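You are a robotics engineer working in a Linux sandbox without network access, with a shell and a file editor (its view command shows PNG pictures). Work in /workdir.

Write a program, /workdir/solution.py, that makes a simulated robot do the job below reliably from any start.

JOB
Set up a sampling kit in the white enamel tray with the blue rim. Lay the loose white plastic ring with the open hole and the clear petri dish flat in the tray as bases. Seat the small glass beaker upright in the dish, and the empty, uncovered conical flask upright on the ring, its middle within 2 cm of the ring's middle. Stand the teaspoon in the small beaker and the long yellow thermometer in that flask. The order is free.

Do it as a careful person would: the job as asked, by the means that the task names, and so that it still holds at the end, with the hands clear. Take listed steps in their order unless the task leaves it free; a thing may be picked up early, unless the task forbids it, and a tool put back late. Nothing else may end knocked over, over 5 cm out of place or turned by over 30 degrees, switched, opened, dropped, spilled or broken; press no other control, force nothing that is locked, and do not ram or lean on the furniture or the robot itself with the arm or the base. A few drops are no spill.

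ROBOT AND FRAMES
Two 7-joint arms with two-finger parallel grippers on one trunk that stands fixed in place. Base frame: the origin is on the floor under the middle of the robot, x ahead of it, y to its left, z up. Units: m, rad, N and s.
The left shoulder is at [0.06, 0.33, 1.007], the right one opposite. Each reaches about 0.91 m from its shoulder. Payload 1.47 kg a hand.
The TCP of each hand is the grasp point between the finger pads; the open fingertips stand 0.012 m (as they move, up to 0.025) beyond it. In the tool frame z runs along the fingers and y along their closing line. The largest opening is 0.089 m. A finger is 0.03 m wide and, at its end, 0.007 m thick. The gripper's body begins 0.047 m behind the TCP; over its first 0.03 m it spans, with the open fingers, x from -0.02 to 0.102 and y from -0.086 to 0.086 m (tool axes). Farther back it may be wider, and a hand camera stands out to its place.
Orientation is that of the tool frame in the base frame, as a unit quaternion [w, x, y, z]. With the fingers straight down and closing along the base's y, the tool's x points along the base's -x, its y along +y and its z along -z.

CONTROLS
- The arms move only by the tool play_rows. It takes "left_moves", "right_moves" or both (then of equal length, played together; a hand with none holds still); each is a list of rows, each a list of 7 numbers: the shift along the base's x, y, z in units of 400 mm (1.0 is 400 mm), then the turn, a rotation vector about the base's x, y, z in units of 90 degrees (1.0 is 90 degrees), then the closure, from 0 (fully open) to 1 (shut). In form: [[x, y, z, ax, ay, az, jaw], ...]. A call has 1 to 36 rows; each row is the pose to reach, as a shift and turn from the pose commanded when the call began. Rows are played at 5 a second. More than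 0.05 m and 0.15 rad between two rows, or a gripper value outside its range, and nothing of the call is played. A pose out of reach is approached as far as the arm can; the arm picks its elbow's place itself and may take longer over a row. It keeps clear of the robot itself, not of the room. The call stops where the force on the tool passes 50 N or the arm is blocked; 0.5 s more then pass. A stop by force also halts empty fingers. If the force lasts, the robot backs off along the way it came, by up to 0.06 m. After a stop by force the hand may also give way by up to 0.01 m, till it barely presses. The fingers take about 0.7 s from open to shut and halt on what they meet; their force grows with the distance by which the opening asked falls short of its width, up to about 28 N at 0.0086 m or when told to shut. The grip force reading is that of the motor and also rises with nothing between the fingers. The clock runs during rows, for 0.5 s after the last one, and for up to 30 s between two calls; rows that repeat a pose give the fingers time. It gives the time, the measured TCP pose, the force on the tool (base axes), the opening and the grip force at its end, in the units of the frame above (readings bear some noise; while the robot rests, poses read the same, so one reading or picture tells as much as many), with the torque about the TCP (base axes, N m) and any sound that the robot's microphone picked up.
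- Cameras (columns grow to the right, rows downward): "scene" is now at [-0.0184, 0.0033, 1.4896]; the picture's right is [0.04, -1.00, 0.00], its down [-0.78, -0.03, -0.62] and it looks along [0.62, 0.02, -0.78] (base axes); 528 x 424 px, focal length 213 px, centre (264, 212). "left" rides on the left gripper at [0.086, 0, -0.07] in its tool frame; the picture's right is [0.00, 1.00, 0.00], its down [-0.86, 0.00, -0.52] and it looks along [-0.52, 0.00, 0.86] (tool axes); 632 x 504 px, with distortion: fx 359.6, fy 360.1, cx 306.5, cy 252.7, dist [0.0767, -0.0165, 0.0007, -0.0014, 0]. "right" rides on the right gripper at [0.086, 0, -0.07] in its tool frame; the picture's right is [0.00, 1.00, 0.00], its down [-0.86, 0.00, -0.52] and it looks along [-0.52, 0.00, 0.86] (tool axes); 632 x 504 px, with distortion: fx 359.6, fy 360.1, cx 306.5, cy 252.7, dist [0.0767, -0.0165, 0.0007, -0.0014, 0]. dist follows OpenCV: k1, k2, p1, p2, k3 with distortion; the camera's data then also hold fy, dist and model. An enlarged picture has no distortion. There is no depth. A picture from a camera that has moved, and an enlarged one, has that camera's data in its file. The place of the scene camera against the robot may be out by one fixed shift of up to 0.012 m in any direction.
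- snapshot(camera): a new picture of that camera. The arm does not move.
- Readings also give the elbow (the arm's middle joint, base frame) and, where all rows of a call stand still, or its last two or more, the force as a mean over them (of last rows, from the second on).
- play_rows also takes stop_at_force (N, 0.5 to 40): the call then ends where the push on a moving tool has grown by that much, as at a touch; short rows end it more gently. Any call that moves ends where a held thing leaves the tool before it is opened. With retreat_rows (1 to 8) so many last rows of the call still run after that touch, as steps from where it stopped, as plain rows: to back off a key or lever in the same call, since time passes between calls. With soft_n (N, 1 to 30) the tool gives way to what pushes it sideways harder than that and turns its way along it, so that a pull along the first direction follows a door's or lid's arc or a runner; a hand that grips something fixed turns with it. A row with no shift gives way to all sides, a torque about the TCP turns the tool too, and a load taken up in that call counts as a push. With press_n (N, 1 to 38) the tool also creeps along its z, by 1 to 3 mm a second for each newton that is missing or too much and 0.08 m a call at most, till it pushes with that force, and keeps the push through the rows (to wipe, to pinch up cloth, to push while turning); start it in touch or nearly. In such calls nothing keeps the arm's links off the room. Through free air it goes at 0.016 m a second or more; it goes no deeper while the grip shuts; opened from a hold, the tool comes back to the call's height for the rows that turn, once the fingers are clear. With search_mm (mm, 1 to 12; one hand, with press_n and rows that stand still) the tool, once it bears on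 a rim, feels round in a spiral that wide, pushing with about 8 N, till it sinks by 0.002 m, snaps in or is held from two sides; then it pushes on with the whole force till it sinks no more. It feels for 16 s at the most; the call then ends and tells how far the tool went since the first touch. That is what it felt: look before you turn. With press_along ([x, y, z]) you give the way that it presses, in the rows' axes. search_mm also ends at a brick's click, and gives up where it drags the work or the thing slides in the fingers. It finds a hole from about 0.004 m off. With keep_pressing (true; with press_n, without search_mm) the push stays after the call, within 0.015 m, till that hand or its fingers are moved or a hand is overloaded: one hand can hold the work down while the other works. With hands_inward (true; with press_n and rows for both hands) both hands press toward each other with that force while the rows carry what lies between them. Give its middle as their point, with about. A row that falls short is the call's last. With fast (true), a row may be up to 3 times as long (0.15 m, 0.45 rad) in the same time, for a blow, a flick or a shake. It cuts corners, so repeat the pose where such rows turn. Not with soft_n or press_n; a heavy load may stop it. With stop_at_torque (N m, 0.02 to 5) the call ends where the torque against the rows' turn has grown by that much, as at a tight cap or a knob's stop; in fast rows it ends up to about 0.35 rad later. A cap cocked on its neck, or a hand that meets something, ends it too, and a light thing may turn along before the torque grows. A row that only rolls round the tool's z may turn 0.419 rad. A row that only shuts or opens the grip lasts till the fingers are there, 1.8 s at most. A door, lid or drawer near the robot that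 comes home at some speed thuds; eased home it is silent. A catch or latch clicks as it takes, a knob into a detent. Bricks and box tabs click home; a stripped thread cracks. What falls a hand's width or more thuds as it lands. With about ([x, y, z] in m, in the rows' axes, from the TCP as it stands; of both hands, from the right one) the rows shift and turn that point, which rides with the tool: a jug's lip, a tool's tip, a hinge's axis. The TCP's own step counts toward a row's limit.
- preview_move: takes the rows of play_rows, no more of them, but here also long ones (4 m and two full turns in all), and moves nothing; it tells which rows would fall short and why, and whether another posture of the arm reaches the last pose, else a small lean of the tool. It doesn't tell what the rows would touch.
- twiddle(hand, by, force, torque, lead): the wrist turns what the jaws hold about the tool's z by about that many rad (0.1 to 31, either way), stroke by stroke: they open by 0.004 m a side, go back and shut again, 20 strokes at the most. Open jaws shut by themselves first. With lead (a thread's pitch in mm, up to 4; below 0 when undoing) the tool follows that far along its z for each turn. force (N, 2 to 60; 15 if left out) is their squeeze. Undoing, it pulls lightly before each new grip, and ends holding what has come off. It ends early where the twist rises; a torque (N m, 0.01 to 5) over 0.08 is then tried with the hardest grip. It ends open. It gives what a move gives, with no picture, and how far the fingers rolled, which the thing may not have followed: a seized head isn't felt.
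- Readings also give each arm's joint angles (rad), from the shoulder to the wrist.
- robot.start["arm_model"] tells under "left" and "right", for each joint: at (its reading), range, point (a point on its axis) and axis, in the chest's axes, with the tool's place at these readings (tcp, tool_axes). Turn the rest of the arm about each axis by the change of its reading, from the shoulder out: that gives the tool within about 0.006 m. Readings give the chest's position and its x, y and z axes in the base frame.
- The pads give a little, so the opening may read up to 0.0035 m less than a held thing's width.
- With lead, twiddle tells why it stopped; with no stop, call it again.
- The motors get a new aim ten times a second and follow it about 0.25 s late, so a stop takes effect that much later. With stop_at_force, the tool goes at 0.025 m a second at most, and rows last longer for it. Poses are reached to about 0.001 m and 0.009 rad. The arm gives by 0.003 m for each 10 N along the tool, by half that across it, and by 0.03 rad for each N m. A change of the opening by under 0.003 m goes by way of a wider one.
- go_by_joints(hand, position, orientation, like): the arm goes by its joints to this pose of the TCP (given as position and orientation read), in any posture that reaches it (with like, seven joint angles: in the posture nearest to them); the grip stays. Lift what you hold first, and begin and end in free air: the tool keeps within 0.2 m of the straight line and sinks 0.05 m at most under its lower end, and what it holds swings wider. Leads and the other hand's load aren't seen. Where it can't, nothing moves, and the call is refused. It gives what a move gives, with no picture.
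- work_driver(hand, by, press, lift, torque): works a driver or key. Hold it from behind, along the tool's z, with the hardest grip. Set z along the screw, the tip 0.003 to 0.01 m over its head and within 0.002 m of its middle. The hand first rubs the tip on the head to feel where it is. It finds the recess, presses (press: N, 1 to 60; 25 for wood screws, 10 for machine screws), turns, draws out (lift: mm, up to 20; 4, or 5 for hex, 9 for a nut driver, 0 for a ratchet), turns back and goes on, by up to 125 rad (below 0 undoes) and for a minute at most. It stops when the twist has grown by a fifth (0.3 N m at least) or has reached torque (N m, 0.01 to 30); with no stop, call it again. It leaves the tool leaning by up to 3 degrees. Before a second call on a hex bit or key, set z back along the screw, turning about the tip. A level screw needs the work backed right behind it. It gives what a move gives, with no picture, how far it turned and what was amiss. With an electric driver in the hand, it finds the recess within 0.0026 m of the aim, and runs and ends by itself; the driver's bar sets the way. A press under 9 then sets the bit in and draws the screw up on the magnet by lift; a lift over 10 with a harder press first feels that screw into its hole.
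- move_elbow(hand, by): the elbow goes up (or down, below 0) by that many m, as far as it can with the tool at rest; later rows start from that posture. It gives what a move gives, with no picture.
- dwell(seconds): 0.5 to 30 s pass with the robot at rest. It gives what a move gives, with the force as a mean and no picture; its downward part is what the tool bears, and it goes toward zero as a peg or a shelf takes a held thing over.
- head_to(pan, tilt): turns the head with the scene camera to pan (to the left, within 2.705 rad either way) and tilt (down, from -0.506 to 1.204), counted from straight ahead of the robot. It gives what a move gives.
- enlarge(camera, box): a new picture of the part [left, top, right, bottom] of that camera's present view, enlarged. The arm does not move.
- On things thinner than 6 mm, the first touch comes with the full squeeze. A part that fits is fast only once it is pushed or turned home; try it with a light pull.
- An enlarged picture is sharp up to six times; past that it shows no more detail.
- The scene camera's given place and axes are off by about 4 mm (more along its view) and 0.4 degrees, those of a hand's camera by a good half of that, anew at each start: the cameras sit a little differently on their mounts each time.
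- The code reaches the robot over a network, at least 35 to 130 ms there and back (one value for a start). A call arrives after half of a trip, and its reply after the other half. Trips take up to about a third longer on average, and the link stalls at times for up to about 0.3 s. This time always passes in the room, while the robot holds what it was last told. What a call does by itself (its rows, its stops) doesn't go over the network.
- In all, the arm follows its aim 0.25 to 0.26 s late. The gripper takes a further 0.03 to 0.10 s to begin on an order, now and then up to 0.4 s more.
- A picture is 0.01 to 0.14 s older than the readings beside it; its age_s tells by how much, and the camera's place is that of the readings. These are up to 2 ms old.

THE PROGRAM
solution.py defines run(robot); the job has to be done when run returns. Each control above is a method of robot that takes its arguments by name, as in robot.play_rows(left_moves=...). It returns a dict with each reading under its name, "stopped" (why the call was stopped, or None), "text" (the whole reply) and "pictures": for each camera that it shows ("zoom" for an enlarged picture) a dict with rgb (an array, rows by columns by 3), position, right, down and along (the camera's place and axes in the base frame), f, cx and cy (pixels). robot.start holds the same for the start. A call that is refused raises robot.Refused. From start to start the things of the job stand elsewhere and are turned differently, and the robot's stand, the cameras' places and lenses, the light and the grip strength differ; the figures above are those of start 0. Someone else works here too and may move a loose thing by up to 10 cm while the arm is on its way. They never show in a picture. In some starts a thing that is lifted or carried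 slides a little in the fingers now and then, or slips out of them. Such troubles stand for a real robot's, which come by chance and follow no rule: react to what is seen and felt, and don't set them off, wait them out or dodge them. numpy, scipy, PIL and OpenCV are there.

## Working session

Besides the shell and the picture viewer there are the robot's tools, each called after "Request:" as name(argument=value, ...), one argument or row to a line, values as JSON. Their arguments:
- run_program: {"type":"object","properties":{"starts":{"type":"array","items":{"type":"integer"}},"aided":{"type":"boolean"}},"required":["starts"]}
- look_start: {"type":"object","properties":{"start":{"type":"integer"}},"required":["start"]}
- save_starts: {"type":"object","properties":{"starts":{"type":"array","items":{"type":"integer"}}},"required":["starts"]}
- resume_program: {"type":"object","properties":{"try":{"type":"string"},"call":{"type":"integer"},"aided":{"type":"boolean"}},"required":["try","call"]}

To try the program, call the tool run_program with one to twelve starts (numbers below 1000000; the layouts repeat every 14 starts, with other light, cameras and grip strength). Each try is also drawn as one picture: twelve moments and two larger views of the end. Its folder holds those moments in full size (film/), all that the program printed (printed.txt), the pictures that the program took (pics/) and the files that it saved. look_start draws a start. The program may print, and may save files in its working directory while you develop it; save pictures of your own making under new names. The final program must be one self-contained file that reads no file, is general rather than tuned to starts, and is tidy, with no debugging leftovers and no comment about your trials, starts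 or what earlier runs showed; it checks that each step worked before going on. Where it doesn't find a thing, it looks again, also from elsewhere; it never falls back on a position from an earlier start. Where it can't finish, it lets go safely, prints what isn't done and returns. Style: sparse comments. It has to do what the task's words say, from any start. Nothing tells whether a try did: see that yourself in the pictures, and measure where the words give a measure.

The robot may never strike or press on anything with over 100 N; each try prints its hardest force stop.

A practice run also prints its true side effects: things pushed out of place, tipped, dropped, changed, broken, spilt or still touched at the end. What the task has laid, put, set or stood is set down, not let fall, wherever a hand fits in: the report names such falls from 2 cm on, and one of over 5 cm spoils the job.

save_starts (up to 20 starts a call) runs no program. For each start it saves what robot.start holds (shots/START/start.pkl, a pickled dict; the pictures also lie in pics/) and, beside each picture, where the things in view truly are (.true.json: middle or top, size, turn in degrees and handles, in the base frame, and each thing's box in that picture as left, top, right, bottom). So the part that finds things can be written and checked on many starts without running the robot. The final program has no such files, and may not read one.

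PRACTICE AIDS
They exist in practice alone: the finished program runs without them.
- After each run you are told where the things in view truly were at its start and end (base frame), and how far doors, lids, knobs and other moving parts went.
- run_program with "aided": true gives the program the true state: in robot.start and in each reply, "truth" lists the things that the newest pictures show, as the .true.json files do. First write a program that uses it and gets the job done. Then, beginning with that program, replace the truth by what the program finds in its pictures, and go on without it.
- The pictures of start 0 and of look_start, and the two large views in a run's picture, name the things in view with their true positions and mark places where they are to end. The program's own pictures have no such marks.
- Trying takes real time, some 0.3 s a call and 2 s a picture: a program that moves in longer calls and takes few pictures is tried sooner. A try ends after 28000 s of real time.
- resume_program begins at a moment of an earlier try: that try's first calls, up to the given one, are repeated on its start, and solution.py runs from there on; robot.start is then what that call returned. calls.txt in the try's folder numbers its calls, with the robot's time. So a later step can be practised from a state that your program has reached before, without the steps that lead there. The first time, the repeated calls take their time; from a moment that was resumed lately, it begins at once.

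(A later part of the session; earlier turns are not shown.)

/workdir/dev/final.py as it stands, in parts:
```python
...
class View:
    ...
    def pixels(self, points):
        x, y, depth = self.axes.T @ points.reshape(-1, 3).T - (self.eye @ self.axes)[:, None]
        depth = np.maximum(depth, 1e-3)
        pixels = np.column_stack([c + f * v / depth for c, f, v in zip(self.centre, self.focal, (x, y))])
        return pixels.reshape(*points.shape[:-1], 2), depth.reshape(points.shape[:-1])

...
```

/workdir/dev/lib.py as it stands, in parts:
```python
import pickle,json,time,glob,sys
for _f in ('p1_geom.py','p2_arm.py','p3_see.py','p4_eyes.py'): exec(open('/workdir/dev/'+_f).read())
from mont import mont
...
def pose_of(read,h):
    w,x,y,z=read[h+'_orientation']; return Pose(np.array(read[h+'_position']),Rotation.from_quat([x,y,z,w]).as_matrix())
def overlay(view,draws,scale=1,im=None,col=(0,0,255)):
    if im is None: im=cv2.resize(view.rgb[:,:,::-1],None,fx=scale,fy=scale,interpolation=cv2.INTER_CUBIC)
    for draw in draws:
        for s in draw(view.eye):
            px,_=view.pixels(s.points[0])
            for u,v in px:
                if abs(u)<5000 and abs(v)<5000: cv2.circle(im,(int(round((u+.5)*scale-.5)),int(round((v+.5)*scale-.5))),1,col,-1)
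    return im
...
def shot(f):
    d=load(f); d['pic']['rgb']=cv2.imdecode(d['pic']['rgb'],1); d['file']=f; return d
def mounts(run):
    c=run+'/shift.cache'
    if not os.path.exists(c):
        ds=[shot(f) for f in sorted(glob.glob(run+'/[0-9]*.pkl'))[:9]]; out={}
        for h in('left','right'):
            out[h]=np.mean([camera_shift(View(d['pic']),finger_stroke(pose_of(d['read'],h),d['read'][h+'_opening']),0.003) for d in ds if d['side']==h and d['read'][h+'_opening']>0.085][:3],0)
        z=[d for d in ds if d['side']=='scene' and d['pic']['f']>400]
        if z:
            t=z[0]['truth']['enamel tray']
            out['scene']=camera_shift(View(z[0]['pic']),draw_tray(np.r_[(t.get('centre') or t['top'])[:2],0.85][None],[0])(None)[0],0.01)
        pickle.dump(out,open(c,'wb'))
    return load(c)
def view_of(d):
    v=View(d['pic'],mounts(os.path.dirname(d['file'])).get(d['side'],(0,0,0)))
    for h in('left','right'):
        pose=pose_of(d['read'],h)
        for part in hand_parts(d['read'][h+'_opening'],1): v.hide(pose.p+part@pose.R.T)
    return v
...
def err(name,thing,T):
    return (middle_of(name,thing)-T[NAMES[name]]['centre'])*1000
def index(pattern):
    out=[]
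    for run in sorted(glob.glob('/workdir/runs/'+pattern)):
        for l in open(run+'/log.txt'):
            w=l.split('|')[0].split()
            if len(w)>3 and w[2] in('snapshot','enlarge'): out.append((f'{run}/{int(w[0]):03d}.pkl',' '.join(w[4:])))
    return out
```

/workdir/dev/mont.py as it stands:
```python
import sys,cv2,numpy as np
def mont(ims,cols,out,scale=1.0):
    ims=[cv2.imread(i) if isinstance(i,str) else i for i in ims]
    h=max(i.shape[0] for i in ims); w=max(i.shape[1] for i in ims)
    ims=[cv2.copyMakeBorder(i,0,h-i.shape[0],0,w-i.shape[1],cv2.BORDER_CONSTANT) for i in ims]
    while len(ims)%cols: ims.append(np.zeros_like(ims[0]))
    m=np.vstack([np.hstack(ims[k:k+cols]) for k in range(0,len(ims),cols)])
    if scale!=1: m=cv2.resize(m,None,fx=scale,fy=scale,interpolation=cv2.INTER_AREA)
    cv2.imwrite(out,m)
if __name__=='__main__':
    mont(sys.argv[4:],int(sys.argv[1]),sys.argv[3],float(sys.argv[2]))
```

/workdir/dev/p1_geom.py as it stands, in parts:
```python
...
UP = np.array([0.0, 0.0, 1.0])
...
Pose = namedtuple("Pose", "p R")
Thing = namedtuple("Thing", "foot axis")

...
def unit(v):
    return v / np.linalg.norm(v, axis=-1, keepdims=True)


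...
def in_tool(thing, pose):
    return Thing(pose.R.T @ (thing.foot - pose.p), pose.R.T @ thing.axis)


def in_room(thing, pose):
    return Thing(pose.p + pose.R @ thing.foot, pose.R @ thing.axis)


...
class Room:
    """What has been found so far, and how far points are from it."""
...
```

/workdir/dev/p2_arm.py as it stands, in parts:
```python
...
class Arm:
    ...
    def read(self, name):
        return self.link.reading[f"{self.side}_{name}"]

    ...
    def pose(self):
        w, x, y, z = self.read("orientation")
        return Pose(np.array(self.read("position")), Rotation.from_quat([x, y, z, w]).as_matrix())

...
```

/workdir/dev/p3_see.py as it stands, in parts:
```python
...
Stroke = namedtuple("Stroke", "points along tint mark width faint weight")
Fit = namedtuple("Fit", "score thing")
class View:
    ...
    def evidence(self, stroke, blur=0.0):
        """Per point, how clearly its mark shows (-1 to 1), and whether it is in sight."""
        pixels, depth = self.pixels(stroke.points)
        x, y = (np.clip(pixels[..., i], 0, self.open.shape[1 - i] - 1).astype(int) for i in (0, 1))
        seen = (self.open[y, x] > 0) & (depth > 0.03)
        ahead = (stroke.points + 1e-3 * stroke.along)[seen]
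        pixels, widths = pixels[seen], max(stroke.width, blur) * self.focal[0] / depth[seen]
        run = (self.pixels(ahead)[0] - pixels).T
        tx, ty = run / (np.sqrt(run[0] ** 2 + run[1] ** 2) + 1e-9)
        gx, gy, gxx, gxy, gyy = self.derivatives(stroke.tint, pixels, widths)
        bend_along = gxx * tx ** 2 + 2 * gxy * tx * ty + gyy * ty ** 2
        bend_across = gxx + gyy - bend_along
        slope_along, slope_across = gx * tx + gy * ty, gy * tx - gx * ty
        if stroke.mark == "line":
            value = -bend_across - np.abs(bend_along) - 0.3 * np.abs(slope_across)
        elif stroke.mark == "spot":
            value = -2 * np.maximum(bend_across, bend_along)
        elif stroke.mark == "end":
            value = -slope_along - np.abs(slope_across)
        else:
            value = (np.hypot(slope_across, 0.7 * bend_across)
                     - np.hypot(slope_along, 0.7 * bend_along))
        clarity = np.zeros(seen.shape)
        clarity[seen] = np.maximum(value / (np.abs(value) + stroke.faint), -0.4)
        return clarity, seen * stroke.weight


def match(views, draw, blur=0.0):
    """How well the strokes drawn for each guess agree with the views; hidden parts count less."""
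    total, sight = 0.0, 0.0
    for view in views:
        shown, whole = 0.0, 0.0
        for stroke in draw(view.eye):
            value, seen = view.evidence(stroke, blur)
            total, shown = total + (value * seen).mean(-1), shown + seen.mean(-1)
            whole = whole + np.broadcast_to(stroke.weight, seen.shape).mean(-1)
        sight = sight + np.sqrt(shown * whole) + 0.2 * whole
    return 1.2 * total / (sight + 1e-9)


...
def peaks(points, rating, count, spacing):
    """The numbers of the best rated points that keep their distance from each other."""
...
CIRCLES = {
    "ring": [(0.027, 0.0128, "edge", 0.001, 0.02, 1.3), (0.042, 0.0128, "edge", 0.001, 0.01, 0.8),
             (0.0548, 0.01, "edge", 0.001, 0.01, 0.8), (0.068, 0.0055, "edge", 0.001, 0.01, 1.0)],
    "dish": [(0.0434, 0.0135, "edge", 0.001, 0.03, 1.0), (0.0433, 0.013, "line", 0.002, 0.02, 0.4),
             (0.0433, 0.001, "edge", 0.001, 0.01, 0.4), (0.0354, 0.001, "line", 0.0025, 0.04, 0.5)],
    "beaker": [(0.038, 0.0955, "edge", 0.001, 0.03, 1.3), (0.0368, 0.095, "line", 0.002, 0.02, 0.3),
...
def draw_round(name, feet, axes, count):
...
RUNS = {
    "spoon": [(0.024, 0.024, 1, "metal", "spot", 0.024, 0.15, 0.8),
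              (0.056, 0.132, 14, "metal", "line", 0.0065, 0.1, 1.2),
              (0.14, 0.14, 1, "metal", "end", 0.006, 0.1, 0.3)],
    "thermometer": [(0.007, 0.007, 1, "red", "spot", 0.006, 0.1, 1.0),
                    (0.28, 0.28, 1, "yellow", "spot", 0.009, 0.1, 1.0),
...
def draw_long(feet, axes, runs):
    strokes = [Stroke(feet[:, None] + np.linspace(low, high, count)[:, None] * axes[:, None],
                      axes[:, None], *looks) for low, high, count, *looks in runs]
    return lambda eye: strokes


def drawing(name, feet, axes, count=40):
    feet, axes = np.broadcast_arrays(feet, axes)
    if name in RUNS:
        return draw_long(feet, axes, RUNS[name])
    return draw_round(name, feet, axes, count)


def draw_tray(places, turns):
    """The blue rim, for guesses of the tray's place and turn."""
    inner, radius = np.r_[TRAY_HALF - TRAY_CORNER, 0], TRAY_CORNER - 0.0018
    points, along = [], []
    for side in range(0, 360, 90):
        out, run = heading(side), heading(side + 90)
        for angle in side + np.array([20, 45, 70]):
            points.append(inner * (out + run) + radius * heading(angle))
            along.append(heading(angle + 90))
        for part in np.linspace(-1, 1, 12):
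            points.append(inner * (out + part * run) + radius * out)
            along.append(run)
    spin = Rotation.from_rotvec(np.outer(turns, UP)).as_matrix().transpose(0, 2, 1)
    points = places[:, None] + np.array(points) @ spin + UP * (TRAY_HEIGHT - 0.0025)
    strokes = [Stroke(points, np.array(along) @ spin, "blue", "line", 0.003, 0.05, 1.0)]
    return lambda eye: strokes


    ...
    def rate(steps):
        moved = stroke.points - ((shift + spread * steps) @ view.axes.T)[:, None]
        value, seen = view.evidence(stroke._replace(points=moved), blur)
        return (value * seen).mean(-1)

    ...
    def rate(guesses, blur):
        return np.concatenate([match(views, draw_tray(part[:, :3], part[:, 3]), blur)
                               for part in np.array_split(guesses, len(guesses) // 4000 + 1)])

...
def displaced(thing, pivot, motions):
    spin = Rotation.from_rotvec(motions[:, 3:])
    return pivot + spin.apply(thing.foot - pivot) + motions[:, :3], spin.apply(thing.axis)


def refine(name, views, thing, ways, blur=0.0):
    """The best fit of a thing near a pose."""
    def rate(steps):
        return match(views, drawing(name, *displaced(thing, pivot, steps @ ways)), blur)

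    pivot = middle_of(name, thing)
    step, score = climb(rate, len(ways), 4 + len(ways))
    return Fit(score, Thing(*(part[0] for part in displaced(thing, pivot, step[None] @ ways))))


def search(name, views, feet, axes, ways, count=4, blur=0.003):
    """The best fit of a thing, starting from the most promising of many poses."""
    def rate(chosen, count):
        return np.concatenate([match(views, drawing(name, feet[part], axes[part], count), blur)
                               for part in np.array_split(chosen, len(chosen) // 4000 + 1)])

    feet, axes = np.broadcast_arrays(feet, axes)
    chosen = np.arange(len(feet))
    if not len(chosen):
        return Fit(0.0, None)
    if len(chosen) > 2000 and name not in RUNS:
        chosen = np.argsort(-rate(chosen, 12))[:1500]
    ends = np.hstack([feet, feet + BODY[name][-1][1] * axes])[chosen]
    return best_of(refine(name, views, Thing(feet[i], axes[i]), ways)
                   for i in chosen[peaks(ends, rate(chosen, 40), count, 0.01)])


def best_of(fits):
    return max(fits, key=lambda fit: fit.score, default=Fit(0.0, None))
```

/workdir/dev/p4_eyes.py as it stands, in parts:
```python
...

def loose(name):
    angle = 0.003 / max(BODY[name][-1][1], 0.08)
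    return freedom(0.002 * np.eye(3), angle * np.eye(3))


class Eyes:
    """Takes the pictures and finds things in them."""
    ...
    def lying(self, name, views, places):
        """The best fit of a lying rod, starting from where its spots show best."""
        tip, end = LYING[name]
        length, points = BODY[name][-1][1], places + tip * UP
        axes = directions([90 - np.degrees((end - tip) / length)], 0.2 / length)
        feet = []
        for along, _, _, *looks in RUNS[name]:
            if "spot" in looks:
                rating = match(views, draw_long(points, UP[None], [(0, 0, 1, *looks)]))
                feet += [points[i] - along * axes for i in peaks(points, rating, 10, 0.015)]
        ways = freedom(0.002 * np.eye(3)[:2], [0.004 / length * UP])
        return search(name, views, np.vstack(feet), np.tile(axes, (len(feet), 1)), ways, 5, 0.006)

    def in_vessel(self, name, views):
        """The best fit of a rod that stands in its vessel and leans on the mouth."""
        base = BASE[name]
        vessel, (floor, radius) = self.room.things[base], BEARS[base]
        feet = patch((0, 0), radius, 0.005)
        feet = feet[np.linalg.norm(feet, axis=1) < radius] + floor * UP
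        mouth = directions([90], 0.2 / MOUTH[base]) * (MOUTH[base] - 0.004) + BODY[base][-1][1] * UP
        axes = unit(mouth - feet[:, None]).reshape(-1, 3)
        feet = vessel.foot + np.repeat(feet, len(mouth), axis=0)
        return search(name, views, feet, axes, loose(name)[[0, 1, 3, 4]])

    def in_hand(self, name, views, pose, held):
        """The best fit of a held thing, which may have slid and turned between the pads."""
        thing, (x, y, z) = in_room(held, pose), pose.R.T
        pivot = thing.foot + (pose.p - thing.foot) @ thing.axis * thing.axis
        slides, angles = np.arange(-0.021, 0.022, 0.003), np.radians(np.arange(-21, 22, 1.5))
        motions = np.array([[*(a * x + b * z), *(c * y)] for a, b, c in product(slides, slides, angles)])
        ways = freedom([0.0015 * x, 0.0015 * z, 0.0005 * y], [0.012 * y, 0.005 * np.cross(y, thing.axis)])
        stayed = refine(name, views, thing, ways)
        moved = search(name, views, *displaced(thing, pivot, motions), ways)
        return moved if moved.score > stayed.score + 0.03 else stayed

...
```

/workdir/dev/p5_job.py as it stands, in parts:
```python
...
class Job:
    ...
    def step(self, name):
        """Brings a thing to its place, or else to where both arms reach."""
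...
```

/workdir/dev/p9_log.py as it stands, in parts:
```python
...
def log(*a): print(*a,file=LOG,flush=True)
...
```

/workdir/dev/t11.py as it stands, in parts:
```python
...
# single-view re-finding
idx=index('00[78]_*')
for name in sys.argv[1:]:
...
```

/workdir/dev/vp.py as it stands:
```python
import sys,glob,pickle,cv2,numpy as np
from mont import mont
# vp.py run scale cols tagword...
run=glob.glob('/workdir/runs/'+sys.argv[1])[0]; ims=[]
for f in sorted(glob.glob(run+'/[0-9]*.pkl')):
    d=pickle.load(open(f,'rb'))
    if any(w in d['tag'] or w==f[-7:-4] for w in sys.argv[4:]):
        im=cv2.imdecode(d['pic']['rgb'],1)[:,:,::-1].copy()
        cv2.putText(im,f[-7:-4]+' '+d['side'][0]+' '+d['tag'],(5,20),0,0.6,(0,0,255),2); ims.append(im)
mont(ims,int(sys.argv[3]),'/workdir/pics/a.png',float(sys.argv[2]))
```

```bash
cd /workdir/dev; cat > lg.sh <<'E'
# lg.sh run range [width] [grep]
sed -n "$2" /workdir/runs/$1/log.txt | grep -E "${4:-.}" | sed 's/ F \[[^]]*\]//; s/snapshot //; s/  */ /g; s/, /,/g' | cut -c1-${3:-200}
E
sh lg.sh 009_start0 '1,135p' 170 '^ |TROU|STOP|\[.[a-z]' ; python vp.py 009_start2 0.6 4 "align spoon" "take spoon" "0.018" 2>&1 | tail -1
```

```text
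 find ring 0.66 [ 0.44 -0.014 0.856] lean 0 err [0,1,0] 5.0s
 settle ring True stayed 0.00 err [0,1,0] 0.0s
 find dish 0.61 [ 0.576 -0.006 0.856] lean 0 err [1,1,-1] 4.4s
 settle dish True stayed 0.00 err [1,1,-1] 0.0s
 find flask 0.37 [ 0.687 -0.166 0.922] lean 0 err [-1,2,0] 5.5s
 settle flask True stayed 0.00 err [-1,2,0] 0.0s
 find beaker 0.56 [ 0.446 -0.2 0.897] lean 0 err [2,1,-1] 3.9s
 settle beaker True stayed 0.00 err [2,1,-1] 0.0s
 find spoon 0.50 [0.451 0.142 0.86 ] lean 92 err [3,2,-1] 2.0s
 settle spoon True stayed 0.00 err [3,2,-1] 0.0s
 find thermometer 0.52 [0.591 0.266 0.858] lean 90 err [1,1,-1] 2.9s
 settle thermometer True stayed 0.00 err [1,1,-1] 0.0s
 plan dish left yaw -15 tilt 0 n 1 1.9s
 find dish 0.82 [ 0.575 -0.007 0.856] lean 0 err [0,0,-1] 0.5s
 find dish 0.68 [ 0.574 -0.006 0.856] lean 0 err [-1,1,-1] 0.3s
 still_there dish True stayed 0.68 err [0,0,-1] 0.5s
18 74.3 l 15 sf [0.5646,-0.048,0.879] open 0.0255 STOP row 4 (left hand): touch 
20 76.6 l 3 [0.5651,-0.0481,0.8812] open 0.0066 ['dish [0.575,-0.009,0.857] y-167 t0 z0.85']
21 78.2 l 5 [0.564,-0.048,0.9377] open 0.0066 ['dish [0.574,-0.009,0.913] y-167 t0 z0.906']
 in_hand dish 0.53 [ 0.573 -0.008 0.911] lean 2 err [-1,1,-2] 0.9s
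23 83.3 l 17 [0.4712,0.3095,0.9432] open 0.0066 ['dish [0.471,0.35,0.918] y-152 t2 z0.909']
 in_hand dish 0.58 [0.471 0.35 0.917] lean 0 err [0,0,-1] 0.8s
26 87.5 l 10 sf [0.4716,0.3098,0.9044] open 0.0066 ['dish [0.472,0.35,0.88] y-152 t2 z0.871']
 in_hand dish 0.56 [0.471 0.35 0.879] lean 0 err [-1,0,-1] 1.1s
29 94.3 l 33 sf [0.4721,0.3101,0.8866] open 0.0066 STOP row 22 (left hand): touch ['dish [0.472,0.351,0.862] y-152 t1 z0.854']
 lower dish True yaw 0 above 0.0006 2.0s
 find dish 0.57 [0.472 0.351 0.86 ] lean 0 err [0,1,-1] 0.4s
 plan beaker left yaw -60 tilt 15 n 1 1.9s
 find beaker 0.70 [ 0.445 -0.2 0.897] lean 0 err [1,1,-1] 0.5s
 find beaker 0.57 [ 0.445 -0.202 0.897] lean 0 err [1,-1,-1] 0.2s
 still_there beaker True stayed 0.57 err [1,1,-1] 0.4s
40 118.7 l 5 [0.4454,-0.1996,0.982] open 0.0759 ['beaker [0.446,-0.2,0.954] y83 t0 z0.906']
 in_hand beaker 0.49 [ 0.438 -0.186 0.953] lean 18 err [-8,14,-1] 0.9s
42 125.6 l 25 [0.4737,0.3457,0.9927] open 0.0759 ['beaker [0.476,0.337,0.967] y67 t17 z0.905']
 in_hand beaker 0.48 [0.477 0.335 0.965] lean 18 err [1,-1,-1] 1.9s
 find dish 0.25 [0.475 0.352 0.86 ] lean 0 err [3,2,-1] 1.0s
 settle dish True stayed 0.25 err [3,2,-1] 0.2s
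 lower beaker False yaw -75 above 0.0623 3.4s
48 131.3 l 1 [0.473,0.3462,0.9978] open 0.0759 ['beaker [0.475,0.337,0.971] y67 t17 z0.91']
49 133.9 l 9 [0.4743,0.354,0.9897] open 0.0759 ['beaker [0.474,0.353,0.962] y98 t1 z0.913']
 in_hand beaker 0.49 [0.475 0.353 0.96 ] lean 0 err [1,0,-2] 1.7s
 find dish 0.44 [0.473 0.351 0.86 ] lean 0 err [1,1,-1] 0.9s
 settle dish True stayed 0.44 err [1,1,-1] 0.2s
52 137.8 l 1 [0.4724,0.3524,0.9903] open 0.0759 ['beaker [0.472,0.352,0.963] y98 t1 z0.914']
53 140.3 l 10 sf [0.472,0.3528,0.9523] open 0.0759 ['beaker [0.472,0.352,0.925] y98 t1 z0.876']
 in_hand beaker 0.48 [0.473 0.352 0.923] lean 1 err [1,0,-2] 1.7s
 find dish 0.36 [0.473 0.351 0.86 ] lean 0 err [1,1,-1] 0.9s
 settle dish True stayed 0.36 err [1,1,-1] 0.2s
57 148.9 l 33 sf [0.4717,0.3529,0.9341] open 0.0759 STOP row 21 (left hand): touch ['beaker [0.473,0.352,0.907] y98 t1 z0.858']
 lower beaker True yaw -45 above -0.0001 5.8s
 find beaker 0.63 [0.473 0.352 0.905] lean 0 err [0,0,-1] 0.8s
 plan spoon left yaw -0 tilt 0 n 1 0.6s
 find spoon 0.57 [0.45 0.141 0.86 ] lean 92 err [2,1,-1] 0.5s
 find spoon 0.35 [0.421 0.067 0.856] lean 92 err [-27,-73,-5] 0.3s
 still_there spoon True stayed 0.44 err [2,1,-1] 0.6s
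69 169.7 l 15 sf [0.5031,0.1405,0.8788] open 0.0301 STOP row 8 (left hand): touch 
71 172.1 l 3 [0.5028,0.1407,0.8802] open 0.0082 ['teaspoon [0.448,0.141,0.863] y179 t2 z0.854']
72 173.6 l 5 [0.5033,0.1414,0.9355] open 0.0082 ['teaspoon [0.449,0.142,0.918] y179 t2 z0.909']
 in_hand spoon 0.13 [0.426 0.143 0.903] lean 107 err [-23,1,-15] 0.5s
74 181.2 l 30 [0.4662,0.3577,1.1204] open 0.0082 ['teaspoon [0.479,0.34,1.068] y-11 t93 z0.997']
 in_hand spoon 0.13 [0.49 0.32 1.045] lean 13 err [11,-20,-23] 0.9s
 find beaker 0.50 [0.473 0.352 0.905] lean 0 err [0,0,-1] 0.7s
 settle beaker True stayed 0.50 err [0,0,-1] 0.1s
77 184.1 l 2 [0.4664,0.3647,1.1215] open 0.0082 ['teaspoon [0.479,0.345,1.069] y-39 t94 z0.999']
78 187.8 l 16 sf [0.4597,0.3755,1.062] open 0.0082 ['teaspoon [0.472,0.356,1.01] y-38 t94 z0.939']
 in_hand spoon 0.14 [0.462 0.364 1.006] lean 25 err [-10,8,-4] 0.8s
 find beaker 0.45 [0.474 0.353 0.905] lean 0 err [1,1,-1] 0.7s
 settle beaker True stayed 0.45 err [1,1,-1] 0.1s
 lower spoon False yaw -60 above 0.0825 3.7s
81 192.3 l 10 [0.4721,0.3561,1.1101] open 0.0082 ['teaspoon [0.484,0.337,1.058] y-37 t94 z0.987']
TROUBLE there is no way on with the spoon
82 200.3 l 36 [0.4323,0.2165,1.0333] open 0.0082 ['teaspoon [0.387,0.222,0.998] y169 t20 z0.968']
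83 204.1 l 16 [0.5042,0.1409,0.9344] open 0.0082 ['teaspoon [0.45,0.142,0.917] y179 t2 z0.907']
84 210.6 l 36 sf [0.5024,0.1419,0.8804] open 0.0082 STOP row 29 (left hand): touch ['teaspoon [0.448,0.143,0.863] y179 t2 z0.853']
```

```bash
cd /workdir/dev; grep -n "plan spoon" ../runs/009_start2/log.txt | head -2; sh lg.sh 009_start2 '85,140p' 170
```

```text
114:    plan spoon left yaw -0 tilt 0 n 1 0.6s
205:    plan spoon left yaw 0 tilt 0 n 1 0.9s
54 141.8 enlarge scene align beaker 0.055 | 
 in_hand beaker 0.50 [0.476 0.281 0.954] lean 17 err [0,-2,3] 1.5s
 find dish 0.28 [0.474 0.297 0.861] lean 0 err [3,2,0] 1.0s
 settle dish True stayed 0.27 err [3,2,0] 0.2s
 lower beaker False yaw -75 above 0.0498 3.0s
55 146.1 l 3 [0.4719,0.2958,0.9925] open 0.0747 ['beaker [0.475,0.286,0.965] y81 t17 z0.904']
56 148.9 l 6 [0.4725,0.3001,0.9874] open 0.0747 ['beaker [0.473,0.298,0.958] y97 t1 z0.909']
57 148.9 left align beaker 0.055 | 
58 148.9 enlarge scene align beaker 0.055 | 
 in_hand beaker 0.44 [0.474 0.298 0.96 ] lean 1 err [1,-1,2] 1.6s
 find dish 0.42 [0.472 0.297 0.861] lean 0 err [1,2,0] 0.9s
 settle dish True stayed 0.42 err [1,2,0] 0.2s
59 152.6 l 1 [0.4706,0.2992,0.9883] open 0.0747 ['beaker [0.471,0.298,0.959] y97 t1 z0.911']
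60 155.2 l 10 sf [0.4701,0.2987,0.9515] open 0.0747 ['beaker [0.471,0.297,0.922] y97 t0 z0.874']
61 155.2 left align beaker 0.018 | 
62 155.2 enlarge scene align beaker 0.018 | 
 in_hand beaker 0.46 [0.473 0.297 0.925] lean 1 err [2,0,3] 1.5s
 find dish 0.33 [0.473 0.296 0.861] lean 0 err [2,1,0] 0.7s
 settle dish True stayed 0.33 err [2,1,0] 0.1s
63 158.7 l 2 [0.4702,0.2987,0.9507] open 0.0747 
64 162.7 l 33 sf [0.4705,0.2988,0.9357] open 0.0747 STOP row 17 (left hand): touch ['beaker [0.471,0.297,0.907] y97 t1 z0.858']
 lower beaker True yaw -60 above 0.0031 5.2s
65 164.0 l 3 [0.4705,0.2988,0.9357] open 0.089 
66 166.8 l 11 [0.4586,0.3211,1.0227] open 0.089 
67 166.8 left put beaker | 
68 166.8 enlarge scene put beaker | 
 find beaker 0.61 [0.472 0.297 0.906] lean 0 err [1,1,0] 1.0s
69 171.0 l 12 [0.369,0.5011,1.2175] open 0.089 
70 172.7 go_by_joints l 0 [0.37,0.4998,1.2171] open 0.089 
 plan spoon left yaw -0 tilt 0 n 1 0.6s
71 177.3 l 16 [0.5016,0.0845,0.9678] open 0.0296 
72 177.3 left ready spoon | 
 find spoon 0.56 [0.449 0.084 0.86 ] lean 92 err [1,0,-1] 0.4s
73 178.6 l 1 [0.504,0.084,0.9533] open 0.0296 
74 181.9 l 14 sf [0.5036,0.0842,0.8839] open 0.0296 
75 181.9 left at spoon | 
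 find spoon 0.34 [0.361 0.193 0.86 ] lean 92 err [-87,109,-1] 0.3s
 still_there spoon True stayed 0.40 err [1,0,-1] 0.6s
76 185.0 l 15 sf [0.5039,0.084,0.8787] open 0.0296 STOP row 9 (left hand): touch 
77 185.8 l 1 [0.504,0.0839,0.88] open 0.0296 
78 187.4 l 3 [0.5038,0.0838,0.8804] open 0.0086 ['teaspoon [0.449,0.084,0.863] y180 t3 z0.853']
79 188.9 l 5 [0.5035,0.0841,0.9351] open 0.0086 ['teaspoon [0.448,0.084,0.918] y-180 t3 z0.908']
80 188.9 left take spoon | 
 in_hand spoon 0.14 [0.449 0.084 0.933] lean 113 err [1,0,15] 0.6s
81 196.8 l 31 [0.4746,0.2787,1.1015] open 0.0086 ['teaspoon [0.483,0.252,1.051] y-64 t99 z0.98']
82 196.8 left align spoon 0.121 | 
83 196.8 enlarge scene align spoon 0.121 | 
 in_hand spoon 0.30 [0.486 0.256 1.058] lean 6 err [3,4,7] 0.7s
 find beaker 0.53 [0.472 0.298 0.906] lean 0 err [1,2,0] 0.6s
 settle beaker True stayed 0.53 err [1,2,0] 0.1s
 lower spoon False yaw -75 above 0.1274 1.6s
84 199.2 l 1 [0.475,0.2789,1.1068] open 0.0086 ['teaspoon [0.484,0.252,1.056] y-64 t99 z0.985']
85 201.1 l 5 [0.4724,0.2753,1.0973] open 0.0086 ['teaspoon [0.478,0.265,1.04] y84 t82 z0.97']
86 201.1 left align spoon 0.121 | 
87 201.1 enlarge scene align spoon 0.121 | 
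 in_hand spoon 0.34 [0.483 0.268 1.047] lean 11 err [5,3,7] 0.7s
```

```bash
cd /workdir/dev; python vp.py 009_start2 0.6 4 "take beaker" 054 058 062 068 080 082 083 087 090 091 094; grep -n "scene" ../runs/009_start2/log.txt | cut -c1-50 | sed -n '1,16p' | tr '\n' ' '
```

```text
83:52 141.8 snapshot scene align beaker 0.055 |  84:53 141.8 enlarge scene align beaker 0.055 |  85:54 141.8 enlarge scene align beaker 0.055 |  93:58 148.9 enlarge scene align beaker 0.055 |  100:62 155.2 enlarge scene align beaker 0.018 |  110:68 166.8 enlarge scene put beaker |  131:83 196.8 enlarge scene align spoon 0.121 |  139:87 201.1 enlarge scene align spoon 0.121 |  146:91 207.4 enlarge scene align spoon 0.060 |  154:95 214.0 enlarge scene align spoon 0.121 |  162:99 217.9 enlarge scene align spoon 0.121 |  169:103 224.1 enlarge scene align spoon 0.060 |  192:121 275.9 enlarge scene survey 2 |  236:147 355.2 enlarge scene survey 3 |  267:161 411.7 enlarge scene survey 4 |  298:175 467.7 enlarge scene survey 5 |  
```

View /workdir/pics/a.png

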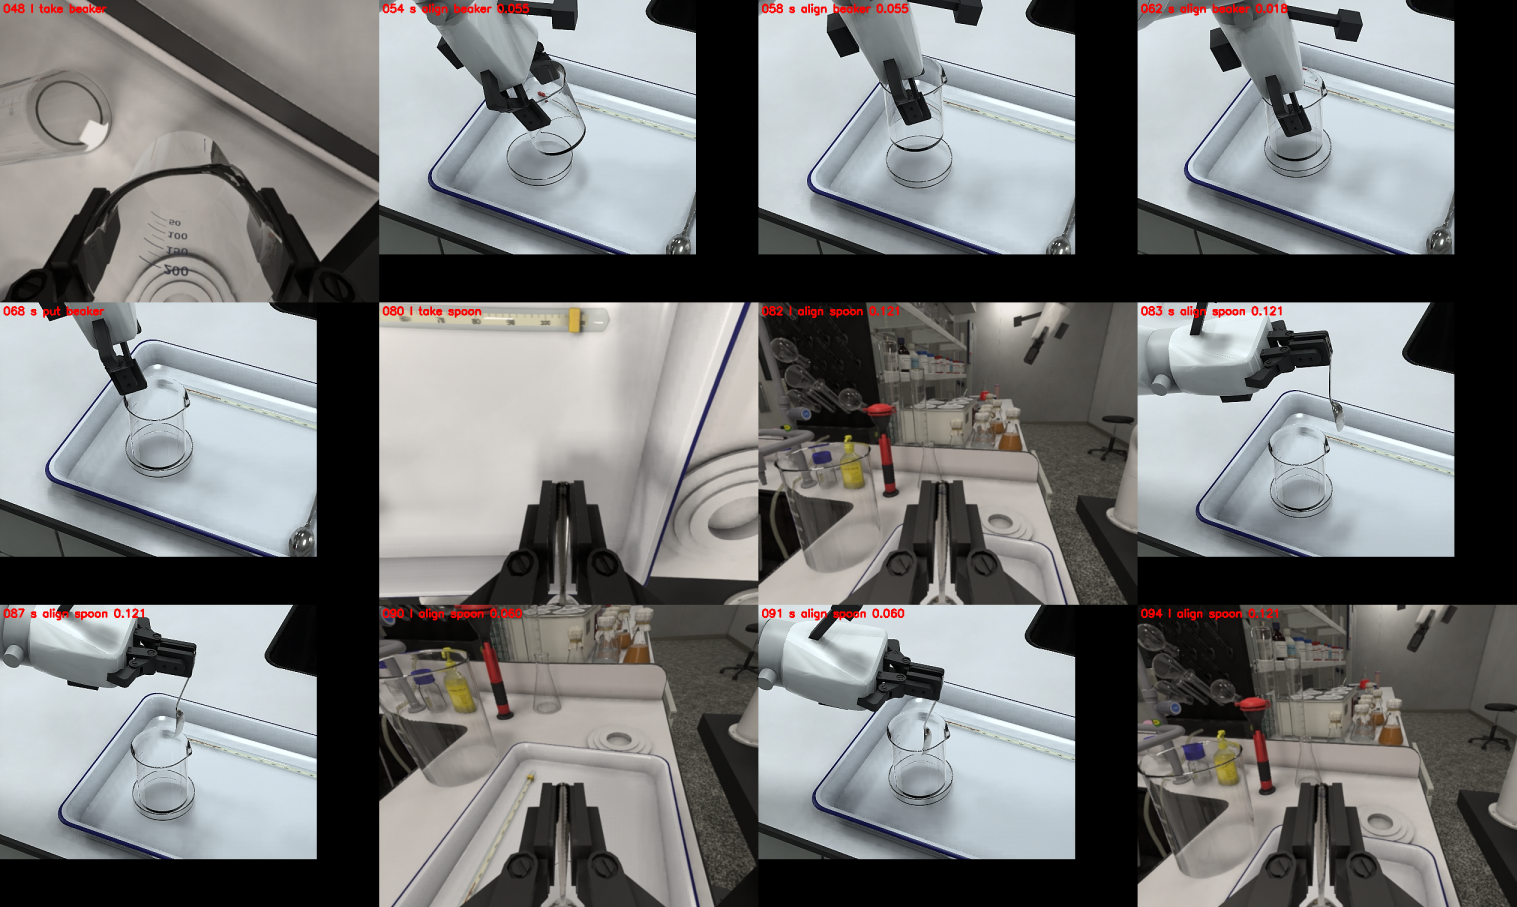

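```bash
cd /workdir/dev; cat > t18.py <<'E'
exec(open('lib.py').read())
ims=[]
for f in sys.argv[1:]:
    d=shot('/workdir/runs/'+f+'.pkl'); v=view_of(d); pose=pose_of(d['read'],d['arm'])
    # rectify onto the tool's x-z plane
    s=0.00035
    X,Z=np.meshgrid(np.arange(-0.14,0.03,s),np.arange(-0.02,0.05,s))
    P=pose.p+X[...,None]*pose.R[:,0]+Z[...,None]*pose.R[:,2]
    px,_=v.pixels(P); im=cv2.remap(v.rgb[:,:,::-1],px.astype(np.float32),None,cv2.INTER_CUBIC)
    for x in np.arange(-0.14,0.03,0.01): cv2.line(im,(int((x+.14)/s),0),(int((x+.14)/s),8),(0,0,255),1)
    for z in np.arange(-0.02,0.05,0.01): cv2.line(im,(0,int((z+.02)/s)),(8 if abs(z)>1e-6 else 20,int((z+.02)/s)),(0,0,255),1)
    c=pose.R.T@(np.array(d['truth']['teaspoon']['centre'])-pose.p); print(f,c, (v.eye-pose.p)@pose.R)
    cv2.circle(im,(int((c[0]+.14)/s),int((c[2]+.02)/s)),3,(0,0,255),1)
    ims.append(im)
mont(ims,2,'/workdir/pics/a.png',1.5)
E
grep -h "enlarge.*spoon" ../runs/009_start[03]/log.txt | cut -c1-44 | tr '\n' ' '; python t18.py 009_start2/083 009_start2/087 009_start2/091 009_start0/076 009_start2/099 009_start2/103
```

```text
76 181.2 enlarge scene align spoon 0.121 |  80 187.8 enlarge scene align spoon 0.060 |  185 506.3 enlarge scene align spoon 0.121 |  188 509.6 enlarge scene align spoon 0.121 |  192 516.6 enlarge scene align spoon 0.060 |  223 614.3 enlarge scene align spoon 0.121 |  226 618.0 enlarge scene align spoon 0.121 |  230 625.1 enlarge scene align spoon 0.060 |  009_start2/083 [-0.0551  0.0003  0.0172] [0.3834 0.5263 0.1919]
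009_start2/087 [-0.0558  0.0001  0.0174] [0.4377 0.5141 0.0668]
009_start2/091 [-0.0559 -0.0005  0.0168] [0.4999 0.5059 0.0643]
009_start0/076 [-0.0542 -0.0003  0.017 ] [0.3973 0.5644 0.0712]
009_start2/099 [-0.055  -0.0001  0.0168] [0.4287 0.5247 0.0538]
009_start2/103 [-0.0552  0.0004  0.0175] [0.4961 0.5112 0.0582]
```

View /workdir/pics/a.png

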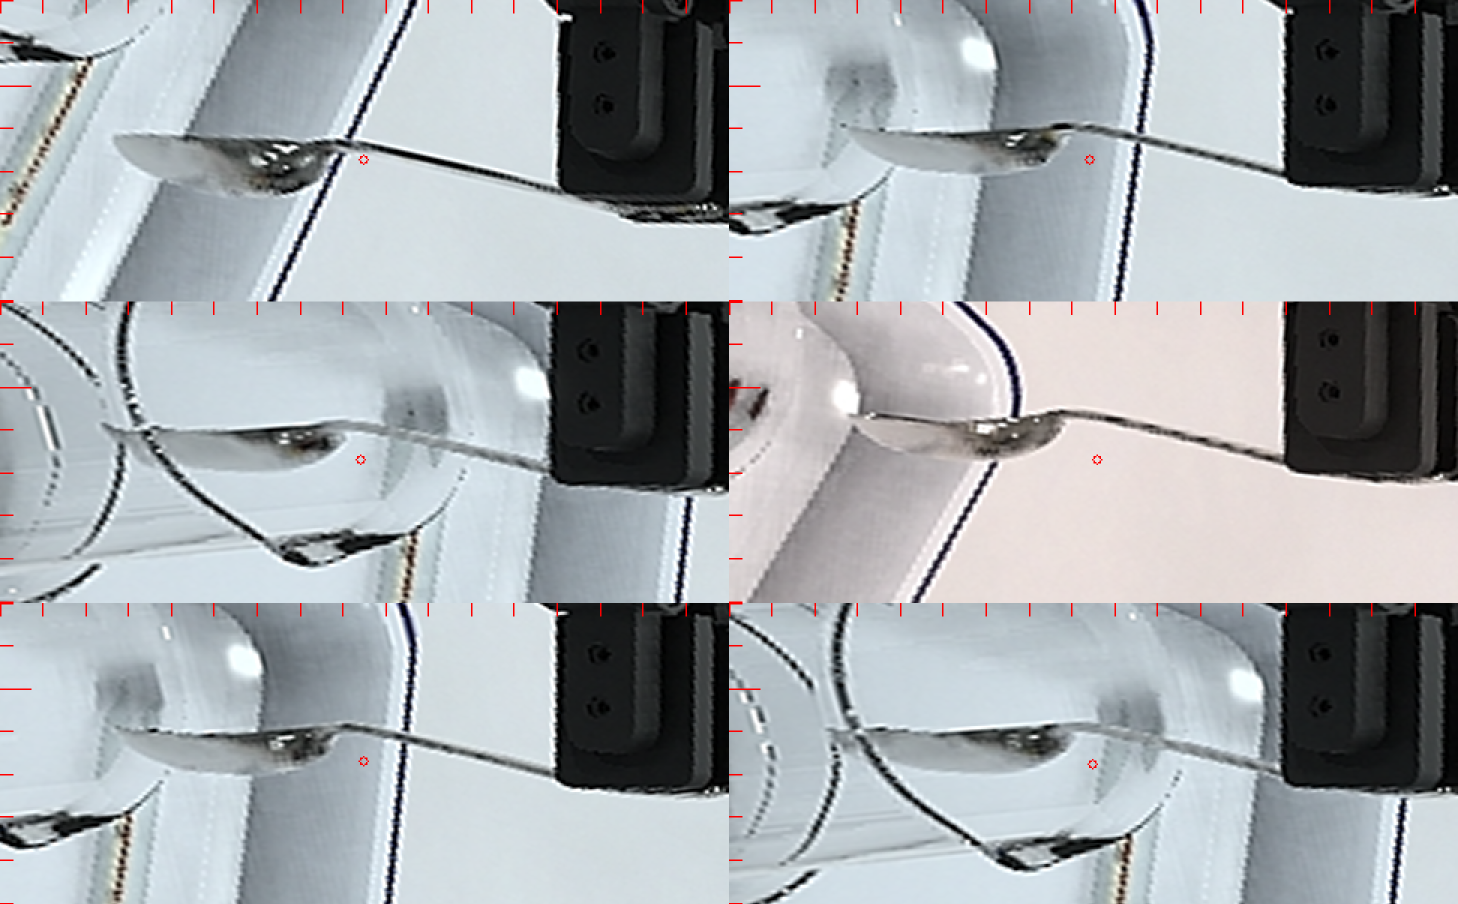

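```bash
cd /workdir/dev; sh lg.sh 009_start0 '135,215p' 150 'spoon|TROU|STOP|settle (dish|beak)|open 0.0[01]'; echo; sh lg.sh 009_start2 '190,256p' 150 'spoon|TROU|settle (dish|beak)'
```

```text
84 210.6 l 36 sf [0.5024,0.1419,0.8804] open 0.0082 STOP row 29 (left hand): touch ['teaspoon [0.448,0.143,0.863] y179 t2 z0.853']
85 211.9 l 3 [0.5024,0.1419,0.8804] open 0.0306 ['teaspoon [0.448,0.142,0.861] y178 t13 z0.851']
 settle dish True stayed 0.31 err [-1,1,-1] 0.4s
 settle beaker True stayed 0.49 err [0,1,-1] 0.4s
 find spoon 0.54 [0.448 0.142 0.86 ] lean 92 err [0,0,-1] 2.4s
 settle spoon True stayed 0.16 err [0,0,-1] 0.2s
 plan spoon left yaw -1 tilt 0 n 1 1.0s
100 268.3 left ready spoon | 
 find spoon 0.57 [0.447 0.141 0.86 ] lean 92 err [-1,-1,-1] 0.7s
102 273.3 l 14 sf [0.5007,0.1405,0.8836] open 0.0295 ['teaspoon [0.49,0.22,0.861] y169 t18 z0.85']
103 273.3 left at spoon | 
 find spoon 0.52 [0.507 0.216 0.86 ] lean 92 err [17,-4,-1] 0.4s
 still_there spoon False stayed -0.11 err [-43,-79,-1] 0.7s
105 276.9 left again spoon | 
 find spoon 0.64 [0.491 0.219 0.86 ] lean 92 err [1,-1,-1] 0.6s
 plan spoon left yaw -15 tilt 0 n 1 0.9s
107 279.7 left ready spoon | 
 find spoon 0.67 [0.491 0.221 0.86 ] lean 92 err [1,1,-1] 0.7s
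110 284.6 left at spoon | 
 find spoon 0.46 [0.495 0.219 0.86 ] lean 92 err [5,-1,-1] 0.4s
 still_there spoon True stayed 0.45 err [1,1,-1] 0.7s
111 287.8 l 15 sf [0.5433,0.2081,0.8791] open 0.0295 STOP row 9 (left hand): touch 
113 290.4 l 3 [0.5441,0.2076,0.8823] open 0.0 ['teaspoon [0.491,0.218,0.861] y170 t3 z0.853']
TROUBLE the spoon was missed
114 292.1 l 3 [0.5439,0.2077,0.8824] open 0.0303 ['teaspoon [0.49,0.216,0.861] y169 t13 z0.851']
 settle dish True stayed 0.32 err [1,1,-1] 0.4s
 settle beaker True stayed 0.51 err [0,0,-1] 0.4s
 find spoon 0.50 [0.49 0.218 0.86 ] lean 92 err [0,2,-1] 2.6s
 settle spoon True stayed 0.47 err [0,2,-1] 0.2s
 plan spoon left yaw -11 tilt 0 n 1 0.8s
129 348.6 left ready spoon | 

 settle dish True stayed 0.31 err [2,2,0] 0.5s
 settle beaker True stayed 0.53 err [1,2,0] 0.4s
 find spoon 0.55 [0.447 0.084 0.86 ] lean 92 err [-1,1,-1] 2.8s
 settle spoon True stayed -0.06 err [-1,1,-1] 0.2s
 plan spoon left yaw 0 tilt 0 n 1 0.9s
123 309.7 left ready spoon | 
 find spoon 0.58 [0.448 0.084 0.86 ] lean 92 err [0,1,-1] 0.7s
126 314.8 left at spoon | 
 find spoon 0.34 [0.359 0.193 0.86 ] lean 92 err [-89,110,-1] 0.4s
 still_there spoon True stayed 0.40 err [0,1,-1] 0.6s
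129 320.3 l 3 [0.5024,0.0838,0.8804] open 0.0084 ['teaspoon [0.448,0.083,0.863] y-179 t6 z0.852']
130 321.9 l 5 [0.5019,0.0843,0.9352] open 0.0084 ['teaspoon [0.447,0.083,0.918] y-179 t6 z0.907']
131 321.9 left take spoon | 
 in_hand spoon 0.11 [0.449 0.082 0.918] lean 93 err [2,-1,0] 0.7s
TROUBLE the spoon has slipped
133 330.0 l 36 sf [0.5027,0.0835,0.8807] open 0.0084 STOP row 30 (left hand): touch ['teaspoon [0.448,0.083,0.863] y-179 t6 z0.852']
134 331.4 l 3 [0.5027,0.0835,0.8806] open 0.0305 ['teaspoon [0.448,0.083,0.861] y-178 t18 z0.85']
 settle dish True stayed 0.32 err [2,2,0] 0.4s
 settle beaker True stayed 0.55 err [2,2,0] 0.5s
 find spoon 0.50 [0.448 0.085 0.86 ] lean 92 err [0,2,-1] 2.4s
 settle spoon True stayed 0.50 err [0,2,-1] 0.1s
 plan spoon left yaw -1 tilt 0 n 1 0.9s
149 389.1 left ready spoon | 
 find spoon 0.39 [ 0.438 -0.018 0.856] lean 92 err [-10,-101,-5] 0.7s
 plan spoon NONE 0.1s
 plan spoon NONE 0.1s
TROUBLE no arm can bring the spoon to its place
```

```bash
cd /workdir/dev; python - <<'E'
s=open('p1_geom.py').read()
s=s.replace('Thing = namedtuple("Thing", "foot axis")','Thing = namedtuple("Thing", "foot axis face", defaults=(UP,))')
s=s.replace("pose.R.T @ thing.axis)","pose.R.T @ thing.axis, pose.R.T @ thing.face)").replace("pose.R @ thing.axis)","pose.R @ thing.axis, pose.R @ thing.face)")
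open('p1_geom.py','w').write(s)

s=open('p3_see.py').read()
s=s.replace("pixels, widths = pixels[seen], max(stroke.width, blur) * self.focal[0] / depth[seen]","pixels, widths = pixels[seen], (np.maximum(stroke.width, blur) * self.focal[0] / depth)[seen]")
a=s.index('    "spoon": [(0.024'); b=s.index('    "thermometer": [(0.007')
s=s[:a]+s[b:]
old=s[s.index('def drawing('):s.index('def draw_tray(')]
new='''def draw_spoon(feet, axes, face):
    """The bowl's rim and its dark middle, then the handle that slopes back from it."""
    side = unit(np.cross(face, axes) + 1e-9)
    frames = np.stack([axes, side, np.cross(axes, side)], axis=1)
    angles = np.linspace(0.5, 2 * np.pi - 0.5, 14)
    rim = np.column_stack([0.026 + 0.026 * np.cos(angles), 0.014 * np.sin(angles), np.full(14, 0.004)])
    rim_runs = unit(np.gradient(rim, axis=0))
    handle = np.linspace((0.06, 0, 0.007), (0.13, 0, -0.0035), 14)
    slope = unit(handle[-1:] - handle[:1]) @ frames

    def draw(eye):
        facing = np.abs((unit(eye - feet) * frames[:, 2]).sum(-1, keepdims=True))
        bowl = feet + (0.038 - 0.011 * facing) * axes
        end = feet[:, None] + np.array([[0.14, 0, -0.003]]) @ frames
        return [Stroke(feet[:, None] + rim @ frames, rim_runs @ frames, "dark", "edge", 0.002, 0.04, 0.5),
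                Stroke(bowl[:, None], slope, "metal", "spot", 0.012 + 0.012 * facing, 0.15, 0.5),
                Stroke(feet[:, None] + handle @ frames, slope, "metal", "line", 0.002 + 0.005 * facing, 0.08, 1.2),
                Stroke(end, slope, "metal", "end", 0.006, 0.1, 0.3 * facing)]
    return draw


def drawing(name, feet, axes, face=UP, count=40):
    feet, axes = np.broadcast_arrays(feet, axes)
    if name == "spoon":
        return draw_spoon(feet, axes, face)
    if name in RUNS:
        return draw_long(feet, axes, RUNS[name])
    return draw_round(name, feet, axes, count)


'''
s=s.replace(old,new)
s=s.replace("            whole = whole + np.broadcast_to(stroke.weight, seen.shape).mean(-1)","            whole = whole + np.broadcast_to(stroke.weight, seen.shape).mean(-1)")
s=s.replace("drawing(name, *displaced(thing, pivot, steps @ ways)), blur)","drawing(name, *displaced(thing, pivot, steps @ ways), thing.face), blur)")
s=s.replace('''    return Fit(score, Thing(*(part[0] for part in displaced(thing, pivot, step[None] @ ways))))
''','''    feet, axes = displaced(thing, pivot, step[None] @ ways)
    return Fit(score, Thing(feet[0], axes[0], thing.face))
''')
s=s.replace("def search(name, views, feet, axes, ways, count=4, blur=0.003):","def search(name, views, feet, axes, ways, face=UP, blur=0.003):")
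s=s.replace("drawing(name, feet[part], axes[part], count), blur)","drawing(name, feet[part], axes[part], face, count), blur)")
s=s.replace("and name not in RUNS:","and name in CIRCLES:")
s=s.replace("Thing(feet[i], axes[i]), ways)","Thing(feet[i], axes[i], face), ways)").replace("rate(chosen, 40), count, 0.01)","rate(chosen, 40), 4, 0.01)")
open('p3_see.py','w').write(s)

s=open('p4_eyes.py').read()
s=s.replace('''

def loose(''','''# Spots that give a rod away: how far along it, their tint and their width.
SPOTS = {"spoon": [(0.027, "metal", 0.024)], "thermometer": [(0.007, "red", 0.006), (0.28, "yellow", 0.009)]}


def loose(''',1)
s=s.replace('''        for along, _, _, *looks in RUNS[name]:
            if "spot" in looks:
                rating = match(views, draw_long(points, UP[None], [(0, 0, 1, *looks)]))
                feet += [points[i] - along * axes for i in peaks(points, rating, 10, 0.015)]
''','''        for along, tint, width in SPOTS[name]:
            rating = match(views, draw_long(points, UP[None], [(0, 0, 1, tint, "spot", width, 0.1, 1)]))
            feet += [points[i] - along * axes for i in peaks(points, rating, 40 if name == "spoon" else 10, 0.01)]
''').replace("ways, 5, 0.006)","ways, blur=0.006)")
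s=s.replace('''        return search(name, views, feet, axes, loose(name)[[0, 1, 3, 4]])''','''        return best_of(search(name, views, feet, axes, loose(name)[[0, 1, 3, 4]], face)
                       for face in ((UP, -UP) if name == "spoon" else (UP,)))''')
s=s.replace("*displaced(thing, pivot, motions), ways)","*displaced(thing, pivot, motions), ways, thing.face)")
open('p4_eyes.py','w').write(s)
s=open('lib.py').read()
s=s.replace("        z=[d for d in ds if d['side']=='scene' and d['pic']['f']>400]","        z=[shot(f'{run}/{int(l.split()[0]):03d}.pkl') for l in open(run+'/log.txt') if ' enlarge ' in l][:1]")
s=s.replace("    if not os.path.exists(c):\n","    if not os.path.exists(c):\n")
s+='''
def logged_room(d):
    room=Room(); room.bench,t,sc=d['room']; room.tray=t and Pose(*t); room.screen=sc and Pose(*sc); room.things={k:Thing(*v) for k,v in d['things'].items()}; return room
def mm(v): return '['+' '.join('%.0f'%x for x in v)+']'
'''
open('lib.py','w').write(s)
E
rm -f ../runs/009*/shift.cache; sed -i "s/idx=index('00\[78\]_\*')/idx=index(os.environ.get('RUNS','00[789]_*'))/" t11.py; python t11.py spoon | cut -c1-600
cat > t19.py <<'E'
exec(open('lib.py').read())
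ims=[]; name=sys.argv[1]
for f,t in index(sys.argv[2]):
    if not t.startswith('align '+name): continue
    d=shot(f)
    if d['side']!='scene' or d['pic']['f']<400: continue
    v=view_of(d); room=logged_room(d); eyes=Eyes(None,room,[]); pose=pose_of(d['read'],d['arm'])
    if name=='spoon': held=Thing(np.array([-0.124,0,0.016]),unit(np.array([1,0,0.03])),np.array([0,0,-1.]))
    else: held=Thing(*d['held'])
    fit=eyes.in_hand(name,[v],pose,held); h=in_tool(fit.thing,pose)
    print(f[14:-4],t,'%.2f'%fit.score,mm(err(name,fit.thing,d['truth'])),'foot',mm(h.foot*1000),'ang %.0f'%np.degrees(np.arctan2(h.axis[2],h.axis[0])))
    ims.append(overlay(v,[drawing(name,fit.thing.foot[None],fit.thing.axis[None],fit.thing.face)],2)[150:650,300:800])
mont(ims[:15],5,'/workdir/pics/a.png',0.6)
E
python t19.py spoon '009*'
```

```text
spoon ready err [1.9 3.4 3.5] score [0.51 0.53 0.57] false [0.33 0.44] [('009_start0/174', 4, (0.68))] 0.8s
spoon again err [2.6 2.6 2.8] score [0.64 0.65 0.65] false [0.33 0.37] [] 0.4s
spoon at err [12.5 34.2 34.3] score [0.36 0.36 0.42] false [0.29 0.42] [('007_start1/066', 11, (0.59)), ('008_start10/060', 11, (0.48)), ('008_start11/067', 6, (0.41)), ('008_start12/059', 31, (0.43)), ('008_start13/066', 4, (0.43)), ('008_start2/060', 30, (0.43)), ('008_start4/063', 13, (0.42)), ('008_start5/059', 30, (0.42)), ('008_start6/059', 9, (0.43)), ('008_start8/060', 11, (0.39)), ('008_start9/066', 12, (0.43)), ('009_start0/068', 30, (0.41)), ('009_start0/110', 33, (0.46)), ('009_start0/132', 8, (0.41)), ('009_start0/154', 9, (0.43)), ('009_start0/177', 34, (0.5)), ('009_start0/215',
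009_start0/076 align spoon 0.121 0.44 [0 -4 1] foot [-123 1 15] ang 5
009_start0/080 align spoon 0.060 0.47 [2 -2 -1] foot [-126 -2 14] ang 5
009_start0/185 align spoon 0.121 0.48 [2 -2 -3] foot [-128 -3 13] ang 5
009_start0/188 align spoon 0.121 0.40 [0 -3 0] foot [-124 -1 16] ang 3
009_start0/192 align spoon 0.060 0.26 [1 -3 -0] foot [-124 0 14] ang 5
009_start0/223 align spoon 0.121 0.47 [1 -1 -4] foot [-129 -4 13] ang 5
009_start0/226 align spoon 0.121 0.43 [-0 -3 -0] foot [-125 -1 15] ang 4
009_start0/230 align spoon 0.060 0.26 [0 -4 5] foot [-120 -1 17] ang 4
009_start2/083 align spoon 0.121 0.49 [1 -3 0] foot [-125 -4 14] ang 5
009_start2/087 align spoon 0.121 0.48 [2 -2 -2] foot [-128 -3 13] ang 5
009_start2/091 align spoon 0.060 0.35 [1 -2 -1] foot [-127 -2 13] ang 5
009_start2/095 align spoon 0.121 0.50 [-1 -3 -1] foot [-126 -1 15] ang 5
009_start2/099 align spoon 0.121 0.47 [3 -1 -4] foot [-129 -6 13] ang 5
009_start2/103 align spoon 0.060 0.36 [0 -2 1] foot [-123 -2 13] ang 5
```

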